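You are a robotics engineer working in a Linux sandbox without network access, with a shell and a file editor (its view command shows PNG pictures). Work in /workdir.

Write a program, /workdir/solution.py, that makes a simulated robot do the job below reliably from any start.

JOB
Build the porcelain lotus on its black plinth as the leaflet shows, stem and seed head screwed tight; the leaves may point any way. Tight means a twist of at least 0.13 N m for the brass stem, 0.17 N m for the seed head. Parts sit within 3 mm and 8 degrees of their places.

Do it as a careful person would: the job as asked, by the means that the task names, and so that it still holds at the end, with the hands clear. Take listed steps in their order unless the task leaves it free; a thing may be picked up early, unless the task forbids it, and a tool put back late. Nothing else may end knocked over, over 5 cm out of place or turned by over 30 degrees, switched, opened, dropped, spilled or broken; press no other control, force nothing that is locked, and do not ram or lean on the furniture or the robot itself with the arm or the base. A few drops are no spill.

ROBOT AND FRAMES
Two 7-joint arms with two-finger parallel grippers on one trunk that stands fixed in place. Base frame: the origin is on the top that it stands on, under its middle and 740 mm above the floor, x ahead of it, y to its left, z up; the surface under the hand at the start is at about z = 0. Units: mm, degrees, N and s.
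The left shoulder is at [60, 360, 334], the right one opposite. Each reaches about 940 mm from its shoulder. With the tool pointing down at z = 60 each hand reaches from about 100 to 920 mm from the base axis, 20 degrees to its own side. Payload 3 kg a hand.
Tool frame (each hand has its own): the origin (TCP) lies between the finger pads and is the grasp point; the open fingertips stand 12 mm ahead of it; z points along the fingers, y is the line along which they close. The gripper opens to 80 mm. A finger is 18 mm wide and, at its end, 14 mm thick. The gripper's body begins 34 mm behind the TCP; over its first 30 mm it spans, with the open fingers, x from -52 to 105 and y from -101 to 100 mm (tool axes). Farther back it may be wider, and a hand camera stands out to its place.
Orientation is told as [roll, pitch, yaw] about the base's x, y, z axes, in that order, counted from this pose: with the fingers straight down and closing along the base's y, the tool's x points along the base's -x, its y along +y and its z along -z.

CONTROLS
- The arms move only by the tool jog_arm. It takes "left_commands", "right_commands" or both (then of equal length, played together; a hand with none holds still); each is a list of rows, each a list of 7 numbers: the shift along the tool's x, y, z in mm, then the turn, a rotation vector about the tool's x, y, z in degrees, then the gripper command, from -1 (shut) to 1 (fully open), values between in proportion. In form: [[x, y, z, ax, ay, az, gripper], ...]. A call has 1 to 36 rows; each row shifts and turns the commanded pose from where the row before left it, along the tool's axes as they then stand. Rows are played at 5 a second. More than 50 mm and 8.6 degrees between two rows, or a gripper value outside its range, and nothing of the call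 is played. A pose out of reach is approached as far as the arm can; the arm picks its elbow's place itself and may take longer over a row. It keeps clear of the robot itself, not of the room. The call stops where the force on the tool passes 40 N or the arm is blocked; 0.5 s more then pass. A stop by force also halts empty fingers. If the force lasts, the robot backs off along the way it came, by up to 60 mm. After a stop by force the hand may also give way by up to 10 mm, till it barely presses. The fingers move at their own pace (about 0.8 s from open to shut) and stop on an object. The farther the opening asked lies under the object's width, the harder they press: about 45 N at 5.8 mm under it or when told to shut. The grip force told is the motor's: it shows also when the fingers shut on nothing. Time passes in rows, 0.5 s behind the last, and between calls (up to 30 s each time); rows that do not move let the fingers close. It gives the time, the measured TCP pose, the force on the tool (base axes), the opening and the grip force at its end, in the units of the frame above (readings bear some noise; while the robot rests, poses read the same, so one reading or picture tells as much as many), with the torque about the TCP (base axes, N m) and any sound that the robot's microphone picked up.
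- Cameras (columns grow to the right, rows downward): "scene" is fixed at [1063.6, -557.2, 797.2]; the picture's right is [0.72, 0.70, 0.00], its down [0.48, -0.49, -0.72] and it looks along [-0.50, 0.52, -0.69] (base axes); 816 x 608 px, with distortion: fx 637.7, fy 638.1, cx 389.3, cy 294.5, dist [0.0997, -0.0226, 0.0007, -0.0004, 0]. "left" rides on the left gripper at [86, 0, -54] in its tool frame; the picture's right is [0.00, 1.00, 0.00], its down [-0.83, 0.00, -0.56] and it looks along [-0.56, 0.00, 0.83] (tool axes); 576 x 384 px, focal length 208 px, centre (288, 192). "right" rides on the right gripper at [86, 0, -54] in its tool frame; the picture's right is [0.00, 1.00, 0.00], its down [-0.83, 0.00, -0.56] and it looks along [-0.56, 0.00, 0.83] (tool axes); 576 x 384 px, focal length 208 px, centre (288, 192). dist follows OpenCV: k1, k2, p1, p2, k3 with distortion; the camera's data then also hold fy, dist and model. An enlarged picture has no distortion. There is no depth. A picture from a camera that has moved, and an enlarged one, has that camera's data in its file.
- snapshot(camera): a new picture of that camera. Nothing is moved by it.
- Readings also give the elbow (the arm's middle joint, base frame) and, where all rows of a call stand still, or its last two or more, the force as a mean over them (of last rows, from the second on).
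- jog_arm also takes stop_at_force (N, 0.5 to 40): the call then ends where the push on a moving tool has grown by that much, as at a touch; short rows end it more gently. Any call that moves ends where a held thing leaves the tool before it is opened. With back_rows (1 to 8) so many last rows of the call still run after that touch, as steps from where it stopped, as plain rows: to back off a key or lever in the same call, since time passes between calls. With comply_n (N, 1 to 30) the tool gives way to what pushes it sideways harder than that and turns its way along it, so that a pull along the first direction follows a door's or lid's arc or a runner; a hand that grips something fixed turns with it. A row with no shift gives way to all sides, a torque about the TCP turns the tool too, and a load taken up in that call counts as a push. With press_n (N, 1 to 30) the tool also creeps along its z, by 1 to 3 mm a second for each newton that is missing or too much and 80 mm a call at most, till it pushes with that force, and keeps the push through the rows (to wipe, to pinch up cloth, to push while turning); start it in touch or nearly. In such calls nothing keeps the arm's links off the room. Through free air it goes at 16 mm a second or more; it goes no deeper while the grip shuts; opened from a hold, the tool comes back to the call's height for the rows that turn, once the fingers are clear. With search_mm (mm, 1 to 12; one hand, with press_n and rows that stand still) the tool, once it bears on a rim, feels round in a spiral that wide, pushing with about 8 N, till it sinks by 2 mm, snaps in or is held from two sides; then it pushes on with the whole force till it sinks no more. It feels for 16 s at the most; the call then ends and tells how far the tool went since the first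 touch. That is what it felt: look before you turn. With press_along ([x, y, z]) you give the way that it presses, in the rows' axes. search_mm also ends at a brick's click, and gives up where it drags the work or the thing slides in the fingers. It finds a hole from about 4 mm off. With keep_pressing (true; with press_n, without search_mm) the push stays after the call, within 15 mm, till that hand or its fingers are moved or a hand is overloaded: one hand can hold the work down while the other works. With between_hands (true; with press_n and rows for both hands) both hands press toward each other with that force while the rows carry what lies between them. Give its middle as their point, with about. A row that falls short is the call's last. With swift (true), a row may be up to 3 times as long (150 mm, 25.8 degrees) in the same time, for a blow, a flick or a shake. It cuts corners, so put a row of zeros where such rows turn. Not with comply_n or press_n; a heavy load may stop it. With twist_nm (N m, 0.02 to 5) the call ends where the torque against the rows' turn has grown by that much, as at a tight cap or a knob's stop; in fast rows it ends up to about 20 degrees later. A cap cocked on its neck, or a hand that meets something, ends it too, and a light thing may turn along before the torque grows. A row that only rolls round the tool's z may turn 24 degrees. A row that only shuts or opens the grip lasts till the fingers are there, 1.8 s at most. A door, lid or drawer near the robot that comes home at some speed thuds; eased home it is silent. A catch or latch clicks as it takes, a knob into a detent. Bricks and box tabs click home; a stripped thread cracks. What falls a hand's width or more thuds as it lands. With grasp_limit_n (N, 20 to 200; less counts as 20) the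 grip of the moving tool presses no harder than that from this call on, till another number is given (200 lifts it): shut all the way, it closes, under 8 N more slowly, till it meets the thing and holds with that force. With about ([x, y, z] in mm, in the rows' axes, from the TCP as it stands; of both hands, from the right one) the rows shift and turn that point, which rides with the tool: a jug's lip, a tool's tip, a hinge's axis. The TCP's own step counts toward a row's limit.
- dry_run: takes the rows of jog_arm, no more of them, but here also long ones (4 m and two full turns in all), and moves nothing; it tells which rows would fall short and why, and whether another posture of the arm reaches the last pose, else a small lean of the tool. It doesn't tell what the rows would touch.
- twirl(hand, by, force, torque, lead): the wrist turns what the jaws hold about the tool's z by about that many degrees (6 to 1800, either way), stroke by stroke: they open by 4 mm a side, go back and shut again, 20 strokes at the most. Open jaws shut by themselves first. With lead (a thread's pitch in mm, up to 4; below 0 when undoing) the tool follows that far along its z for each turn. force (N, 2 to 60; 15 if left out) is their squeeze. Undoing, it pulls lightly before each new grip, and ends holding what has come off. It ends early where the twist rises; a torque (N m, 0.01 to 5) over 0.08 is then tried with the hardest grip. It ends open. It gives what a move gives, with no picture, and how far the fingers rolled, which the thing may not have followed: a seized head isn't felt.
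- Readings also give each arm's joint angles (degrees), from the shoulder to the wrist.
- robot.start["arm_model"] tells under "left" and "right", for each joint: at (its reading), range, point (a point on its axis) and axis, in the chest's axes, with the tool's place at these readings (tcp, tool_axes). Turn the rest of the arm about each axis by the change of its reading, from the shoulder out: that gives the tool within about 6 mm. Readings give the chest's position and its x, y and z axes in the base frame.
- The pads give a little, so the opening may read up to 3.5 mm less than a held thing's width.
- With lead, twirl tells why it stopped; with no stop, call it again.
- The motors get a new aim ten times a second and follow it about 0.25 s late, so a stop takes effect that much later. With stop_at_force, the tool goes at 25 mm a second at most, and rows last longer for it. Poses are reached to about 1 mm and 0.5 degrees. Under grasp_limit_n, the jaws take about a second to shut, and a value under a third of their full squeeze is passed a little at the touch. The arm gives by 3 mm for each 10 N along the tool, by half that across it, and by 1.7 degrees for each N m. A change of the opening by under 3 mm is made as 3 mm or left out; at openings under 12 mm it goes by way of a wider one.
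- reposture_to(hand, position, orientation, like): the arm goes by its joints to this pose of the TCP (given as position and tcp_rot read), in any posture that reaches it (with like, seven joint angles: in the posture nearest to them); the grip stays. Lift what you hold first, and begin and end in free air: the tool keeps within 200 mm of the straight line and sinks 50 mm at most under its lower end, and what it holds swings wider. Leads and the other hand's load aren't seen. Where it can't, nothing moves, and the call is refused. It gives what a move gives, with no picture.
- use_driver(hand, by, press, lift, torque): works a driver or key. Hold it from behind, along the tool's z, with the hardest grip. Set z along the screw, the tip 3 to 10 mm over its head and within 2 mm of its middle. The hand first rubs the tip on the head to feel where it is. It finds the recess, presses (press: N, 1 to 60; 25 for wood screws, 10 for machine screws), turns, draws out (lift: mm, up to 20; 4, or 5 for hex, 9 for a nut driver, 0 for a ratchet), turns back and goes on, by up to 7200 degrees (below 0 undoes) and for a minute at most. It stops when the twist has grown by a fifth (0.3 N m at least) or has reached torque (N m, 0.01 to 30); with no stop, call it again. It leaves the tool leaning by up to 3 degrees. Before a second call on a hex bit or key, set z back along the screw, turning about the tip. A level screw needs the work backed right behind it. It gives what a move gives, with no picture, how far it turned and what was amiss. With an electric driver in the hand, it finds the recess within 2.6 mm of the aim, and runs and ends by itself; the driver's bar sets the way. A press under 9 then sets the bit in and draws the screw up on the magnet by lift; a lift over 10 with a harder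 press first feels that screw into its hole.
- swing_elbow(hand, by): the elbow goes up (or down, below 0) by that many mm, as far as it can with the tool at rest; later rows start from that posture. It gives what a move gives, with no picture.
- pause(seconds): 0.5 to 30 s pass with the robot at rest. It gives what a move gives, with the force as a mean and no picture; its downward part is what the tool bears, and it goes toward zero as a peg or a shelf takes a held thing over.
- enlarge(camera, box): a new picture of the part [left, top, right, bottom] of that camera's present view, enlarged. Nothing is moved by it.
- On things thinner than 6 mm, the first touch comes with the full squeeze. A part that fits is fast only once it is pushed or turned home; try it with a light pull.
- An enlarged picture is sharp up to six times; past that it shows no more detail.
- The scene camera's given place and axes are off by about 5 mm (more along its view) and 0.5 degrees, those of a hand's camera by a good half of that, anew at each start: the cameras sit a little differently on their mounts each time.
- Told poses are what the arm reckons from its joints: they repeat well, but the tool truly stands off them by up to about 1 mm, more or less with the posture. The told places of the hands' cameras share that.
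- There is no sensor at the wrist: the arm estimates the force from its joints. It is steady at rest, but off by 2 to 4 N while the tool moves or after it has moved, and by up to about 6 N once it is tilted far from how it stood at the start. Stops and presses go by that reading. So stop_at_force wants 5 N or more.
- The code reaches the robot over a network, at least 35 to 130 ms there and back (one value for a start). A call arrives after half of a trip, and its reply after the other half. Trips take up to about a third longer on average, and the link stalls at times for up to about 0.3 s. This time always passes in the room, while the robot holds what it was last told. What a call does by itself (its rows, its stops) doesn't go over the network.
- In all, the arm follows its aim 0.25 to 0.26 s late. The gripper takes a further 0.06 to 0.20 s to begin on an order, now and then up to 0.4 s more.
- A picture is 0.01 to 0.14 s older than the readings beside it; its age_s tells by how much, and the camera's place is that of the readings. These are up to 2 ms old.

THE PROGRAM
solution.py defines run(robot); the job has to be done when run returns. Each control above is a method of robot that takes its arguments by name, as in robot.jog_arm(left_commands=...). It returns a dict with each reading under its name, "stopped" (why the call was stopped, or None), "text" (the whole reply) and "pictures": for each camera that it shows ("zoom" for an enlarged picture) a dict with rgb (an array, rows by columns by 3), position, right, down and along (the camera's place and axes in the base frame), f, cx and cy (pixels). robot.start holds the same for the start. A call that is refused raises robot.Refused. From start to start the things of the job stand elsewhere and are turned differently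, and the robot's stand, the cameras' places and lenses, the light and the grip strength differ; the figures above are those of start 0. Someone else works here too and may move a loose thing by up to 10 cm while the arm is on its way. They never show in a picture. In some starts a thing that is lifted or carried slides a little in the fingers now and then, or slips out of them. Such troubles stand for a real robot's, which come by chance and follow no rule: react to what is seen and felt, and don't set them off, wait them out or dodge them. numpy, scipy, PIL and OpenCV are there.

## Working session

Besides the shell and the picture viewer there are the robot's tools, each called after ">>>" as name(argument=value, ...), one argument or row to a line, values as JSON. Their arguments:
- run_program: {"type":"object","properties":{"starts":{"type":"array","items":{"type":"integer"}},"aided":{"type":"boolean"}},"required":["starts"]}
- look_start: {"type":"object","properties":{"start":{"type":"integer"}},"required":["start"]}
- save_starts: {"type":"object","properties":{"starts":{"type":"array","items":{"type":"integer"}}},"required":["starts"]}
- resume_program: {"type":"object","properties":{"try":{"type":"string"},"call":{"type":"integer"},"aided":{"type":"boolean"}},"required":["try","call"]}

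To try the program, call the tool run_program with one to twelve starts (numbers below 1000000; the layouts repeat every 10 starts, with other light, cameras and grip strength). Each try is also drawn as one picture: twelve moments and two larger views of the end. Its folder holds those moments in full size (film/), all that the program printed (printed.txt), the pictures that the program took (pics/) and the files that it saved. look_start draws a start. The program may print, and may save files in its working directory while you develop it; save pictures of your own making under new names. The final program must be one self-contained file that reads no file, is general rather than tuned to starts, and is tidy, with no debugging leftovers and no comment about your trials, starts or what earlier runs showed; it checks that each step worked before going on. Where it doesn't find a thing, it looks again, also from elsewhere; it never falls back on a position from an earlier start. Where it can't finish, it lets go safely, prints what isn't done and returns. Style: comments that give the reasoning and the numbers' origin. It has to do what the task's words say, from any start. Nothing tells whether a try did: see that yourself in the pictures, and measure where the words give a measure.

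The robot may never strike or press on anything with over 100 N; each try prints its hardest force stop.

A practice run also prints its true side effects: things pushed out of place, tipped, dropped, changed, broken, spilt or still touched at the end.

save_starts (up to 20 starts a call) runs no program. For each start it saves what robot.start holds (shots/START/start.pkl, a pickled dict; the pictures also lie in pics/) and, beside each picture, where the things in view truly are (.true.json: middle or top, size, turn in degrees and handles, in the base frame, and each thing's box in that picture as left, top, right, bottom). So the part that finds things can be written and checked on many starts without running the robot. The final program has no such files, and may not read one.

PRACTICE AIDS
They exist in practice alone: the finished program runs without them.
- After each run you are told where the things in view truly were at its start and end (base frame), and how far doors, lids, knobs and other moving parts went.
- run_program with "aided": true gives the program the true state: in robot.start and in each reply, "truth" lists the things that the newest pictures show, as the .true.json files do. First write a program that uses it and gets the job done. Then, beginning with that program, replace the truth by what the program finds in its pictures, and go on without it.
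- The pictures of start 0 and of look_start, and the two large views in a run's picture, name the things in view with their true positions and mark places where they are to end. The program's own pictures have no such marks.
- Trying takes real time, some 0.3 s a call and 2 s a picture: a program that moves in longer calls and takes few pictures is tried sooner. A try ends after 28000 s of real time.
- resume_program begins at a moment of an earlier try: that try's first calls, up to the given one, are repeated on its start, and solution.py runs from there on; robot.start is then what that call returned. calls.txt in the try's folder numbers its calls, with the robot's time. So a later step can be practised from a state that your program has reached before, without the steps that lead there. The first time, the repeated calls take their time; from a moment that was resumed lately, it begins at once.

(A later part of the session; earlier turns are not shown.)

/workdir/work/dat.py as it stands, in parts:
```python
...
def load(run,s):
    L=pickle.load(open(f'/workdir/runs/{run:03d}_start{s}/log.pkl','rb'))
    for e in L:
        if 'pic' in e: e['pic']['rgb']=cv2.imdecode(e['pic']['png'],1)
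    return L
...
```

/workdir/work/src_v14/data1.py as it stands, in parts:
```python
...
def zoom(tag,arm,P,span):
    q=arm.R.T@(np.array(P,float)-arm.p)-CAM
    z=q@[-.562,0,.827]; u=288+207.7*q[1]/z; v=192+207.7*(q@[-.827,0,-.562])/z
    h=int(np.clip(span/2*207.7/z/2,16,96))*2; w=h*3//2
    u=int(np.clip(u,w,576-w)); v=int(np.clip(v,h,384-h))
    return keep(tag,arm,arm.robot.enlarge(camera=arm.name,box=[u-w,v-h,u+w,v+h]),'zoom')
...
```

>>> resume_program(
  try="041_start247",
  call=1,
)

```text
start 247: the program ran to its end; ended at 4 s after 1 calls; force stops 0; side effects: none; picture: runs/049_start247/film.png
truly, at the start (base frame, mm): lotus plinth middle [470.0, -10.0, 21.0], turned 90.0 degrees; stem bead middle [403.0, -445.0, 9.0], turned -5.0 degrees; large lotus leaf middle [608.0, -327.0, 17.0], turned -92.0 degrees; stem bead middle [471.0, -406.0, 19.0], turned -91.0 degrees; small lotus leaf middle [512.0, -321.0, 17.0], turned -86.0 degrees; stem bead middle [490.0, -220.0, 19.0], turned 90.0 degrees; sepal ring middle [405.0, -342.0, 16.0], turned 90.0 degrees; widest petal ring middle [417.0, 433.0, 24.0], turned 164.0 degrees; wide petal ring middle [595.0, 225.0, 30.0], turned 100.0 degrees; narrow petal ring middle [595.0, 366.0, 26.0], turned -59.0 degrees; smallest petal ring middle [419.0, 299.0, 22.0], turned 99.0 degrees; brass stem middle [395.0, -230.0, 101.0], turned 180.0 degrees; seed head middle [346.0, 299.0, 23.0], turned 57.0 degrees; stem board middle [495.0, -300.0, 10.0], turned 90.0 degrees; petal board middle [495.0, 280.0, 5.0], turned 90.0 degrees
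truly, at the end (base frame, mm): lotus plinth middle [470.0, -10.0, 21.0], turned 90.0 degrees; stem bead middle [403.0, -445.0, 9.0], turned -5.0 degrees; large lotus leaf middle [608.0, -327.0, 17.0], turned -92.0 degrees; stem bead middle [471.0, -406.0, 19.0], turned -91.0 degrees; small lotus leaf middle [512.0, -321.0, 17.0], turned -86.0 degrees; stem bead middle [490.0, -220.0, 19.0], turned 90.0 degrees; sepal ring middle [405.0, -342.0, 16.0], turned 90.0 degrees; widest petal ring middle [417.0, 433.0, 24.0], turned 164.0 degrees; wide petal ring middle [595.0, 225.0, 30.0], turned 100.0 degrees; narrow petal ring middle [595.0, 366.0, 26.0], turned -59.0 degrees; smallest petal ring middle [419.0, 299.0, 22.0], turned 99.0 degrees; brass stem middle [395.0, -230.0, 101.0], turned 180.0 degrees; seed head middle [346.0, 299.0, 23.0], turned 57.0 degrees; petal board middle [495.0, 280.0, 5.0], turned 90.0 degrees; stem board middle [495.0, -300.0, 10.0], turned 90.0 degrees
grip 26.3 26.0
```

>>> resume_program(
  try="041_start248",
  call=1,
)

```text
start 248: the program ran to its end; ended at 5 s after 1 calls; force stops 0; side effects: none; picture: runs/050_start248/film.png
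truly, at the start (base frame, mm): lotus plinth middle [470.0, -10.0, 21.0], turned 90.0 degrees; stem bead middle [672.0, -370.0, 9.0], turned -10.0 degrees; large lotus leaf middle [608.0, -327.0, 17.0], turned -92.0 degrees; stem bead middle [555.0, -220.0, 19.0], turned 90.0 degrees; small lotus leaf middle [512.0, -321.0, 17.0], turned -86.0 degrees; stem bead middle [423.0, -434.0, 9.0], turned 176.0 degrees; sepal ring middle [405.0, -342.0, 16.0], turned 90.0 degrees; widest petal ring middle [424.0, 381.0, 32.0], turned 98.0 degrees; wide petal ring middle [610.0, 236.0, 30.0], turned 102.0 degrees; narrow petal ring middle [659.0, 382.0, 26.0], turned -119.0 degrees; smallest petal ring middle [560.0, 367.0, 22.0], turned -171.0 degrees; brass stem middle [395.0, -230.0, 101.0], turned 180.0 degrees; seed head middle [215.0, 303.0, 13.0], turned -70.0 degrees; stem board middle [495.0, -300.0, 10.0], turned 90.0 degrees; petal board middle [509.0, 288.0, 5.0], turned 92.0 degrees; lotus leaflet middle [190.0, -10.0, 133.0], turned 90.0 degrees
truly, at the end (base frame, mm): lotus plinth middle [470.0, -10.0, 21.0], turned 90.0 degrees; stem bead middle [672.0, -370.0, 9.0], turned -10.0 degrees; large lotus leaf middle [608.0, -327.0, 17.0], turned -92.0 degrees; stem bead middle [555.0, -220.0, 19.0], turned 90.0 degrees; small lotus leaf middle [512.0, -321.0, 17.0], turned -86.0 degrees; stem bead middle [423.0, -434.0, 9.0], turned 176.0 degrees; sepal ring middle [405.0, -342.0, 16.0], turned 90.0 degrees; widest petal ring middle [424.0, 381.0, 32.0], turned 98.0 degrees; wide petal ring middle [610.0, 236.0, 30.0], turned 102.0 degrees; narrow petal ring middle [659.0, 382.0, 26.0], turned -119.0 degrees; smallest petal ring middle [560.0, 367.0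, 22.0], turned -171.0 degrees; brass stem middle [395.0, -230.0, 101.0], turned 180.0 degrees; seed head middle [215.0, 303.0, 13.0], turned -70.0 degrees; petal board middle [509.0, 288.0, 5.0], turned 92.0 degrees; stem board middle [495.0, -300.0, 10.0], turned 90.0 degrees
grip 17.7 16.7
```

>>> resume_program(
  try="041_start249",
  call=1,
)

```text
start 249: the program ran to its end; ended at 5 s after 1 calls; force stops 0; side effects: none; picture: runs/051_start249/film.png
truly, at the start (base frame, mm): lotus plinth middle [470.0, -10.0, 21.0], turned 90.0 degrees; stem bead middle [699.0, -323.0, 9.0], turned -72.0 degrees; large lotus leaf middle [608.0, -327.0, 17.0], turned -92.0 degrees; stem bead middle [555.0, -220.0, 19.0], turned 90.0 degrees; small lotus leaf middle [512.0, -321.0, 17.0], turned -86.0 degrees; stem bead middle [521.0, -402.0, 19.0], turned -126.0 degrees; sepal ring middle [409.0, -404.0, 16.0], turned -56.0 degrees; widest petal ring middle [374.0, 336.0, 32.0], turned -167.0 degrees; wide petal ring middle [595.0, 225.0, 30.0], turned 100.0 degrees; narrow petal ring middle [607.0, 361.0, 26.0], turned 111.0 degrees; smallest petal ring middle [475.0, 205.0, 22.0], turned 90.0 degrees; brass stem middle [395.0, -230.0, 101.0], turned 180.0 degrees; seed head middle [380.0, 205.0, 23.0], turned 180.0 degrees; stem board middle [495.0, -300.0, 10.0], turned 90.0 degrees; petal board middle [495.0, 280.0, 5.0], turned 90.0 degrees; lotus leaflet middle [186.0, -5.0, 133.0], turned 90.0 degrees
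truly, at the end (base frame, mm): lotus plinth middle [470.0, -10.0, 21.0], turned 90.0 degrees; stem bead middle [699.0, -323.0, 9.0], turned -72.0 degrees; large lotus leaf middle [608.0, -327.0, 17.0], turned -92.0 degrees; stem bead middle [555.0, -220.0, 19.0], turned 90.0 degrees; small lotus leaf middle [512.0, -321.0, 17.0], turned -86.0 degrees; stem bead middle [521.0, -402.0, 19.0], turned -126.0 degrees; sepal ring middle [409.0, -404.0, 16.0], turned -56.0 degrees; widest petal ring middle [374.0, 336.0, 32.0], turned -167.0 degrees; wide petal ring middle [595.0, 225.0, 30.0], turned 100.0 degrees; narrow petal ring middle [607.0, 361.0, 26.0], turned 111.0 degrees; smallest petal ring middle [475.0, 205.0, 22.0], turned 90.0 degrees; brass stem middle [395.0, -230.0, 101.0], turned 180.0 degrees; seed head middle [380.0, 205.0, 23.0], turned 180.0 degrees; petal board middle [495.0, 280.0, 5.0], turned 90.0 degrees; stem board middle [495.0, -300.0, 10.0], turned 90.0 degrees
grip 21.3 22.0
```

>>> resume_program(
  try="041_start251",
  call=1,
)

```text
start 251: the program ran to its end; ended at 4 s after 1 calls; force stops 0; side effects: none; picture: runs/052_start251/film.png
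truly, at the start (base frame, mm): lotus plinth middle [470.0, -10.0, 21.0], turned 90.0 degrees; stem bead middle [620.0, -220.0, 19.0], turned 90.0 degrees; large lotus leaf middle [609.0, -326.0, 17.0], turned -92.0 degrees; stem bead middle [432.0, -355.0, 19.0], turned 125.0 degrees; small lotus leaf middle [513.0, -320.0, 17.0], turned -86.0 degrees; stem bead middle [490.0, -220.0, 19.0], turned 90.0 degrees; sepal ring middle [382.0, -416.0, 16.0], turned 93.0 degrees; widest petal ring middle [397.0, 389.0, 32.0], turned 162.0 degrees; wide petal ring middle [611.0, 232.0, 30.0], turned 96.0 degrees; narrow petal ring middle [593.0, 393.0, 26.0], turned -163.0 degrees; smallest petal ring middle [490.0, 220.0, 22.0], turned 86.0 degrees; brass stem middle [395.0, -230.0, 101.0], turned 180.0 degrees; seed head middle [395.0, 226.0, 23.0], turned 176.0 degrees; stem board middle [495.0, -300.0, 10.0], turned 90.0 degrees; petal board middle [515.0, 293.0, 5.0], turned 86.0 degrees
truly, at the end (base frame, mm): lotus plinth middle [470.0, -10.0, 21.0], turned 90.0 degrees; stem bead middle [620.0, -220.0, 19.0], turned 90.0 degrees; large lotus leaf middle [609.0, -326.0, 17.0], turned -92.0 degrees; stem bead middle [432.0, -355.0, 19.0], turned 125.0 degrees; small lotus leaf middle [513.0, -320.0, 17.0], turned -86.0 degrees; stem bead middle [490.0, -220.0, 19.0], turned 90.0 degrees; sepal ring middle [382.0, -416.0, 16.0], turned 93.0 degrees; widest petal ring middle [397.0, 389.0, 32.0], turned 162.0 degrees; wide petal ring middle [611.0, 232.0, 30.0], turned 96.0 degrees; narrow petal ring middle [593.0, 393.0, 26.0], turned -163.0 degrees; smallest petal ring middle [490.0, 220.0, 22.0], turned 86.0 degrees; brass stem middle [395.0, -230.0, 101.0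], turned 180.0 degrees; seed head middle [395.0, 226.0, 23.0], turned 176.0 degrees; petal board middle [515.0, 293.0, 5.0], turned 86.0 degrees; stem board middle [495.0, -300.0, 10.0], turned 90.0 degrees
grip 20.9 17.3
```

>>> resume_program(
  try="041_start257",
  call=1,
)

```text
start 257: the program ran to its end; ended at 4 s after 1 calls; force stops 0; side effects: none; picture: runs/053_start257/film.png
truly, at the start (base frame, mm): lotus plinth middle [470.0, -10.0, 21.0], turned 90.0 degrees; stem bead middle [403.0, -445.0, 9.0], turned -5.0 degrees; large lotus leaf middle [609.0, -326.0, 17.0], turned -92.0 degrees; stem bead middle [471.0, -406.0, 19.0], turned -91.0 degrees; small lotus leaf middle [513.0, -320.0, 17.0], turned -86.0 degrees; stem bead middle [490.0, -220.0, 19.0], turned 90.0 degrees; sepal ring middle [405.0, -342.0, 16.0], turned 90.0 degrees; widest petal ring middle [417.0, 433.0, 24.0], turned 164.0 degrees; wide petal ring middle [595.0, 225.0, 30.0], turned 100.0 degrees; narrow petal ring middle [595.0, 366.0, 26.0], turned -59.0 degrees; smallest petal ring middle [419.0, 299.0, 22.0], turned 99.0 degrees; brass stem middle [395.0, -230.0, 101.0], turned 180.0 degrees; seed head middle [346.0, 299.0, 23.0], turned 57.0 degrees; stem board middle [495.0, -300.0, 10.0], turned 90.0 degrees; petal board middle [495.0, 280.0, 5.0], turned 90.0 degrees; lotus leaflet middle [190.0, -10.0, 133.0], turned 90.0 degrees
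truly, at the end (base frame, mm): lotus plinth middle [470.0, -10.0, 21.0], turned 90.0 degrees; stem bead middle [403.0, -445.0, 9.0], turned -5.0 degrees; large lotus leaf middle [609.0, -326.0, 17.0], turned -92.0 degrees; stem bead middle [471.0, -406.0, 19.0], turned -91.0 degrees; small lotus leaf middle [513.0, -320.0, 17.0], turned -86.0 degrees; stem bead middle [490.0, -220.0, 19.0], turned 90.0 degrees; sepal ring middle [405.0, -342.0, 16.0], turned 90.0 degrees; widest petal ring middle [417.0, 433.0, 24.0], turned 164.0 degrees; wide petal ring middle [595.0, 225.0, 30.0], turned 100.0 degrees; narrow petal ring middle [595.0, 366.0, 26.0], turned -59.0 degrees; smallest petal ring middle [419.0, 299.0, 22.0], turned 99.0 degrees; brass stem middle [395.0, -230.0, 101.0], turned 180.0 degrees; seed head middle [346.0, 299.0, 23.0], turned 57.0 degrees; petal board middle [495.0, 280.0, 5.0], turned 90.0 degrees; stem board middle [495.0, -300.0, 10.0], turned 90.0 degrees
grip 16.8 16.5
```

```bash
cd /workdir/work; tail -32 ../runs/041_start257/calls.txt | tr '\n' ';'; echo; python - <<'E'
import json,glob
fs=sorted(glob.glob('/workdir/runs/041_start257/pics/*zoom.json'))[-3:]
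for f in fs:
    d=json.load(open(f)); print(f[-14:],d.get('position'),d.get('f'), {k:v for k,v in d.items() if k in('camera','name')})
E
cat ../runs/042_start240/calls.txt
```

```text
609 785.3 s jog_arm;610 786.4 s jog_arm;611 787.4 s jog_arm;612 788.4 s jog_arm;613 789.4 s jog_arm;614 789.9 s enlarge;615 790.8 s jog_arm;616 791.6 s jog_arm;617 792.7 s jog_arm;618 793.7 s jog_arm;619 794.9 s jog_arm;620 795.9 s jog_arm;621 796.4 s enlarge;622 797.3 s jog_arm;623 798.1 s jog_arm;624 798.9 s jog_arm;625 800.5 s jog_arm;626 801.4 s jog_arm;627 802.4 s jog_arm;628 803.4 s jog_arm;629 803.8 s enlarge;630 805.1 s jog_arm;631 805.8 s jog_arm;632 806.6 s jog_arm;633 807.6 s jog_arm;634 808.5 s jog_arm;635 810.3 s jog_arm;636 813.5 s jog_arm;637 816.0 s jog_arm;638 816.4 s enlarge;639 818.4 s jog_arm;640 822.3 s reposture_to;
/674_zoom.json [414.9, -75.5, 279.6] 830.8 {}
/682_zoom.json [415.0, -76.7, 279.3] 830.8 {}
/692_zoom.json [449.7, 220.7, 369.6] 766.9 {}
1 1.2 s jog_arm
2 4.5 s jog_arm
```

```bash
cd /workdir/work; cat > ../solution.py <<'E'
import numpy as np
def run(robot):
    def jog(rows, g, **k):
        r = robot.jog_arm(left_commands=[[0, 0, 0, 0, 0, a, g] for a in rows], **k)
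        if r['stopped']: print('stopped', r['stopped'])
        return r
    def rest():
        r = robot.pause(seconds=1.0)
        return r
    def series(tag, g, step, n):
        out = []
        for _ in range(n):
            jog([step], g)
            r = rest()
            out.append(r['left_ft_torque'][2])
        print(tag, np.round(out, 2).tolist(), 'width', r['left_width'], 'grip', r['left_grasp_force'], 'hold', r['right_force'][2])
        return np.array(out)
    def pic():
        robot.enlarge(camera='left', box=[216, 140, 360, 236])
    pic()
    a = series('open  cw ', 0, 2, 8)
    b = series('open  ccw', 0, -2, 8)
    jog([20, 20], 0); f0 = rest()['left_ft_torque'][2]; jog([-20, -20], 0)
    jog([0], -1, grasp_limit_n=32)
    jog([20, 20], -1); f1 = rest()['left_ft_torque'][2]
    jog([0], 0); f2 = rest()['left_ft_torque'][2]; jog([-20, -20], 0)
    print('stroke: open', f0, 'shut', f1, 'reopened', f2)
    pic()
    jog([0], -1, grasp_limit_n=32)
    c = series('shut  cw ', -1, 2, 8)
    jog([0], 0); print('reopened', rest()['left_ft_torque'][2])
    print('net cw', np.round(c - a, 2).tolist())
    pic()
    jog([0], -1, grasp_limit_n=200)
    d = series('shut  ccw', -1, -2, 8)
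    jog([0], 0); print('reopened', rest()['left_ft_torque'][2])
    print('net ccw', np.round(d - b, 2).tolist())
    pic()
E
```

```text
(no output)
```

>>> resume_program(
  try="041_start257",
  call=628,
)

```text
start 257: the program ran to its end; ended at 895 s after 83 calls; force stops 0; side effects: lo plinth is still touched; picture: runs/054_start257/film.png
truly, at the start (base frame, mm): lotus plinth middle [470.0, -10.0, 21.0], turned 90.0 degrees; stem bead middle [403.0, -445.0, 9.0], turned -5.0 degrees; large lotus leaf middle [609.0, -326.0, 17.0], turned -92.0 degrees; stem bead middle [471.0, -406.0, 19.0], turned -91.0 degrees; small lotus leaf middle [513.0, -320.0, 17.0], turned -86.0 degrees; stem bead middle [490.0, -220.0, 19.0], turned 90.0 degrees; sepal ring middle [405.0, -342.0, 16.0], turned 90.0 degrees; widest petal ring middle [417.0, 433.0, 24.0], turned 164.0 degrees; wide petal ring middle [595.0, 225.0, 30.0], turned 100.0 degrees; narrow petal ring middle [595.0, 366.0, 26.0], turned -59.0 degrees; smallest petal ring middle [419.0, 299.0, 22.0], turned 99.0 degrees; brass stem middle [395.0, -230.0, 101.0], turned 180.0 degrees; seed head middle [346.0, 299.0, 23.0], turned 57.0 degrees; stem board middle [495.0, -300.0, 10.0], turned 90.0 degrees; petal board middle [495.0, 280.0, 5.0], turned 90.0 degrees; lotus leaflet middle [190.0, -10.0, 133.0], turned 90.0 degrees
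truly, at the end (base frame, mm): lotus plinth middle [470.0, -9.0, 21.0], turned 90.0 degrees; stem bead middle [470.0, -9.0, 55.0], turned -179.0 degrees; large lotus leaf middle [517.0, -12.0, 71.0], turned -3.0 degrees; stem bead middle [470.0, -9.0, 87.0], turned -71.0 degrees; small lotus leaf middle [506.0, -11.0, 103.0], turned -3.0 degrees; stem bead middle [470.0, -9.0, 119.0], turned 89.0 degrees; sepal ring middle [469.0, -7.0, 134.0], turned 87.0 degrees; widest petal ring middle [470.0, -9.0, 162.0], turned -178.0 degrees; wide petal ring middle [470.0, -9.0, 175.0], turned 113.0 degrees; narrow petal ring middle [471.0, -11.0, 186.0], turned -64.0 degrees; smallest petal ring middle [470.0, -9.0, 197.0], turned 62.0 degrees; brass stem middle [470.0, -9.0, 121.0], turned -157.0 degrees; seed head middle [470.0, -9.0, 213.0], turned 95.0 degrees; stem board middle [495.0, -300.0, 10.0], turned 90.0 degrees; lotus leaflet middle [190.0, -10.0, 133.0], turned 90.0 degrees; petal board middle [495.0, 280.0, 5.0], turned 90.0 degrees
open  cw  [0.03, -0.03, -0.15, -0.03, 0.04, 0.05, 0.0, 0.34] width 39.8 grip 0.1 hold 22.2
open  ccw [0.11, -0.01, -0.04, 0.14, -0.07, 0.01, 0.11, 0.07] width 39.8 grip 0.1 hold 22.1
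stroke: open -0.05 shut 0.05 reopened -0.15
shut  cw  [0.31, 0.21, 0.17, 0.24, 0.23, 0.12, 0.05, 0.33] width 25.5 grip 20.7 hold 22.0
reopened 0.09
net cw [0.28, 0.24, 0.32, 0.27, 0.19, 0.07, 0.05, -0.01]
shut  ccw [0.02, 0.08, 0.13, 0.04, -0.03, -0.01, -0.1, -0.18] width 25.5 grip 20.9 hold 22.3
reopened -0.06
net ccw [-0.09, 0.09, 0.17, -0.1, 0.04, -0.02, -0.21, -0.25]
```

```bash
cd /workdir/work; cat > ../solution.py <<'E'
import numpy as np
def run(robot):
    def jog(rows, g, **k):
        return robot.jog_arm(left_commands=[[0, 0, 0, 0, 0, a, g] for a in rows], **k)
    def series(tag, g, step, n):
        out = np.array([(r := jog([step], g))['left_ft_torque'][2] for _ in range(n)])
        print(tag, 'mean %.3f +- %.3f' % (out.mean(), out.std() / np.sqrt(n)), 'grip', r['left_grasp_force'])
    series('open cw', 0, 3, 30)
    jog([-22.5] * 4, 0)
    jog([0], -1, grasp_limit_n=32)
    series('shut cw', -1, 3, 30)
    jog([0], 0); jog([-22.5] * 4, 0)
    for g in (0, -1):
        for t in (0.13, 0.17, 0.21, 0.25, 0.3, 0.4):
            jog([0], g)
            y0 = jog([0], g)['left_tcp_rot'][2]
            r = jog([20, 20], g, twist_nm=t)
            print('shut' if g else 'open', t, 'turned %.0f' % (y0 - r['left_tcp_rot'][2]), (r['stopped'] or '-')[:90])
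            back = y0 - r['left_tcp_rot'][2]
            jog([0], 0); jog([-back / 2] * 2, 0)
E
```

```text
(no output)
```

>>> resume_program(
  try="041_start257",
  call=628,
)

```text
start 257: the program ran to its end; ended at 909 s after 124 calls; force stops 0; side effects: lo plinth is still touched; picture: runs/055_start257/film.png
truly, at the start (base frame, mm): lotus plinth middle [470.0, -10.0, 21.0], turned 90.0 degrees; stem bead middle [403.0, -445.0, 9.0], turned -5.0 degrees; large lotus leaf middle [609.0, -326.0, 17.0], turned -92.0 degrees; stem bead middle [471.0, -406.0, 19.0], turned -91.0 degrees; small lotus leaf middle [513.0, -320.0, 17.0], turned -86.0 degrees; stem bead middle [490.0, -220.0, 19.0], turned 90.0 degrees; sepal ring middle [405.0, -342.0, 16.0], turned 90.0 degrees; widest petal ring middle [417.0, 433.0, 24.0], turned 164.0 degrees; wide petal ring middle [595.0, 225.0, 30.0], turned 100.0 degrees; narrow petal ring middle [595.0, 366.0, 26.0], turned -59.0 degrees; smallest petal ring middle [419.0, 299.0, 22.0], turned 99.0 degrees; brass stem middle [395.0, -230.0, 101.0], turned 180.0 degrees; seed head middle [346.0, 299.0, 23.0], turned 57.0 degrees; stem board middle [495.0, -300.0, 10.0], turned 90.0 degrees; petal board middle [495.0, 280.0, 5.0], turned 90.0 degrees; lotus leaflet middle [190.0, -10.0, 133.0], turned 90.0 degrees
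truly, at the end (base frame, mm): lotus plinth middle [470.0, -9.0, 21.0], turned 90.0 degrees; stem bead middle [470.0, -9.0, 55.0], turned -179.0 degrees; large lotus leaf middle [517.0, -11.0, 71.0], turned -3.0 degrees; stem bead middle [470.0, -9.0, 87.0], turned -73.0 degrees; small lotus leaf middle [506.0, -11.0, 103.0], turned -3.0 degrees; stem bead middle [469.0, -9.0, 119.0], turned 89.0 degrees; sepal ring middle [469.0, -6.0, 134.0], turned 87.0 degrees; widest petal ring middle [470.0, -9.0, 162.0], turned -179.0 degrees; wide petal ring middle [470.0, -9.0, 175.0], turned 112.0 degrees; narrow petal ring middle [471.0, -11.0, 186.0], turned -65.0 degrees; smallest petal ring middle [470.0, -9.0, 197.0], turned 60.0 degrees; brass stem middle [470.0, -9.0, 121.0], turned -157.0 degrees; seed head middle [470.0, -9.0, 213.0], turned 92.0 degrees; stem board middle [495.0, -300.0, 10.0], turned 90.0 degrees; lotus leaflet middle [190.0, -10.0, 133.0], turned 90.0 degrees; petal board middle [495.0, 280.0, 5.0], turned 90.0 degrees
open cw mean 0.006 +- 0.016 grip 0.0
shut cw mean 0.324 +- 0.024 grip 21.3
open 0.13 turned 40 -
open 0.17 turned 41 -
open 0.21 turned 22 stopped in row 2 (left hand): the torque grew by the amount asked; the commanded pose is n
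open 0.25 turned 41 -
open 0.3 turned 40 -
open 0.4 turned 40 -
shut 0.13 turned 2 stopped in row 2 (left hand): the torque grew by the amount asked; the commanded pose is n
shut 0.17 turned 21 stopped in row 2 (left hand): the torque grew by the amount asked; the commanded pose is n
shut 0.21 turned 10 stopped in row 2 (left hand): the torque grew by the amount asked; the commanded pose is n
shut 0.25 turned 23 stopped in row 2 (left hand): the torque grew by the amount asked; the commanded pose is n
shut 0.3 turned 21 stopped in row 2 (left hand): the torque grew by the amount asked; the commanded pose is n
shut 0.4 turned 20 stopped in row 2 (left hand): the torque grew by the amount asked; the commanded pose is n
```

```bash
cd /workdir/work; cat > ../solution.py <<'E'
def run(robot):
    def jog(rows, g, **k):
        return robot.jog_arm(left_commands=[[0, 0, 0, 0, 0, a, g] for a in rows], **k)
    jog([0], -1, grasp_limit_n=200)
    r = jog([3] * 20, -1)
    print('ends still twisting', r['left_grasp_force'], r['stopped'])
E
```

```text
(no output)
```

>>> resume_program(
  try="041_start257",
  call=628,
)

```text
start 257: the program ran to its end; ended at 809 s after 2 calls; force stops 0; side effects: lo plinth is still touched; lo pod is still touched; picture: runs/056_start257/film.png
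truly, at the start (base frame, mm): lotus plinth middle [470.0, -10.0, 21.0], turned 90.0 degrees; stem bead middle [403.0, -445.0, 9.0], turned -5.0 degrees; large lotus leaf middle [609.0, -326.0, 17.0], turned -92.0 degrees; stem bead middle [471.0, -406.0, 19.0], turned -91.0 degrees; small lotus leaf middle [513.0, -320.0, 17.0], turned -86.0 degrees; stem bead middle [490.0, -220.0, 19.0], turned 90.0 degrees; sepal ring middle [405.0, -342.0, 16.0], turned 90.0 degrees; widest petal ring middle [417.0, 433.0, 24.0], turned 164.0 degrees; wide petal ring middle [595.0, 225.0, 30.0], turned 100.0 degrees; narrow petal ring middle [595.0, 366.0, 26.0], turned -59.0 degrees; smallest petal ring middle [419.0, 299.0, 22.0], turned 99.0 degrees; brass stem middle [395.0, -230.0, 101.0], turned 180.0 degrees; seed head middle [346.0, 299.0, 23.0], turned 57.0 degrees; stem board middle [495.0, -300.0, 10.0], turned 90.0 degrees; petal board middle [495.0, 280.0, 5.0], turned 90.0 degrees; lotus leaflet middle [190.0, -10.0, 133.0], turned 90.0 degrees
truly, at the end (base frame, mm): lotus plinth middle [470.0, -9.0, 21.0], turned 90.0 degrees; stem bead middle [471.0, -9.0, 55.0], turned -180.0 degrees; large lotus leaf middle [517.0, -12.0, 71.0], turned -3.0 degrees; stem bead middle [470.0, -9.0, 87.0], turned -74.0 degrees; small lotus leaf middle [506.0, -11.0, 103.0], turned -3.0 degrees; stem bead middle [469.0, -9.0, 119.0], turned 87.0 degrees; sepal ring middle [469.0, -6.0, 134.0], turned 87.0 degrees; widest petal ring middle [470.0, -9.0, 162.0], turned -179.0 degrees; wide petal ring middle [470.0, -9.0, 175.0], turned 112.0 degrees; narrow petal ring middle [471.0, -11.0, 186.0], turned -65.0 degrees; smallest petal ring middle [470.0, -9.0, 197.0],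 turned 60.0 degrees; brass stem middle [470.0, -9.0, 121.0], turned -157.0 degrees; seed head middle [470.0, -9.0, 213.0], turned 79.0 degrees; stem board middle [495.0, -300.0, 10.0], turned 90.0 degrees; lotus leaflet middle [190.0, -10.0, 133.0], turned 90.0 degrees; petal board middle [495.0, 280.0, 5.0], turned 90.0 degrees
ends still twisting 20.9 None
```

```bash
cd /workdir; cp work/final_v14.py solution.py; for s in 240 249 257; do cmp solution.py runs/041_start$s/solution.py && echo "identical to the file run at $s"; done; python3 -m py_compile solution.py && echo compiles; grep -nE "open\(|pickle|truth|json|np\.load|imread|imwrite" solution.py; grep -n "print(" solution.py
```

```text
identical to the file run at 240
identical to the file run at 249
identical to the file run at 257
compiles
1383:                print(mishap)
1420:        print(f'The {wrong[0][0].kind.name} may be left turned wrongly')
1548:                print(mishap)
1570:                print(mishap)
1584:        print('Stopped:', reason)
1585:        print('Not done:', ', '.join(kind.name for kind in ORDER[len(lotus.stack):]))
```

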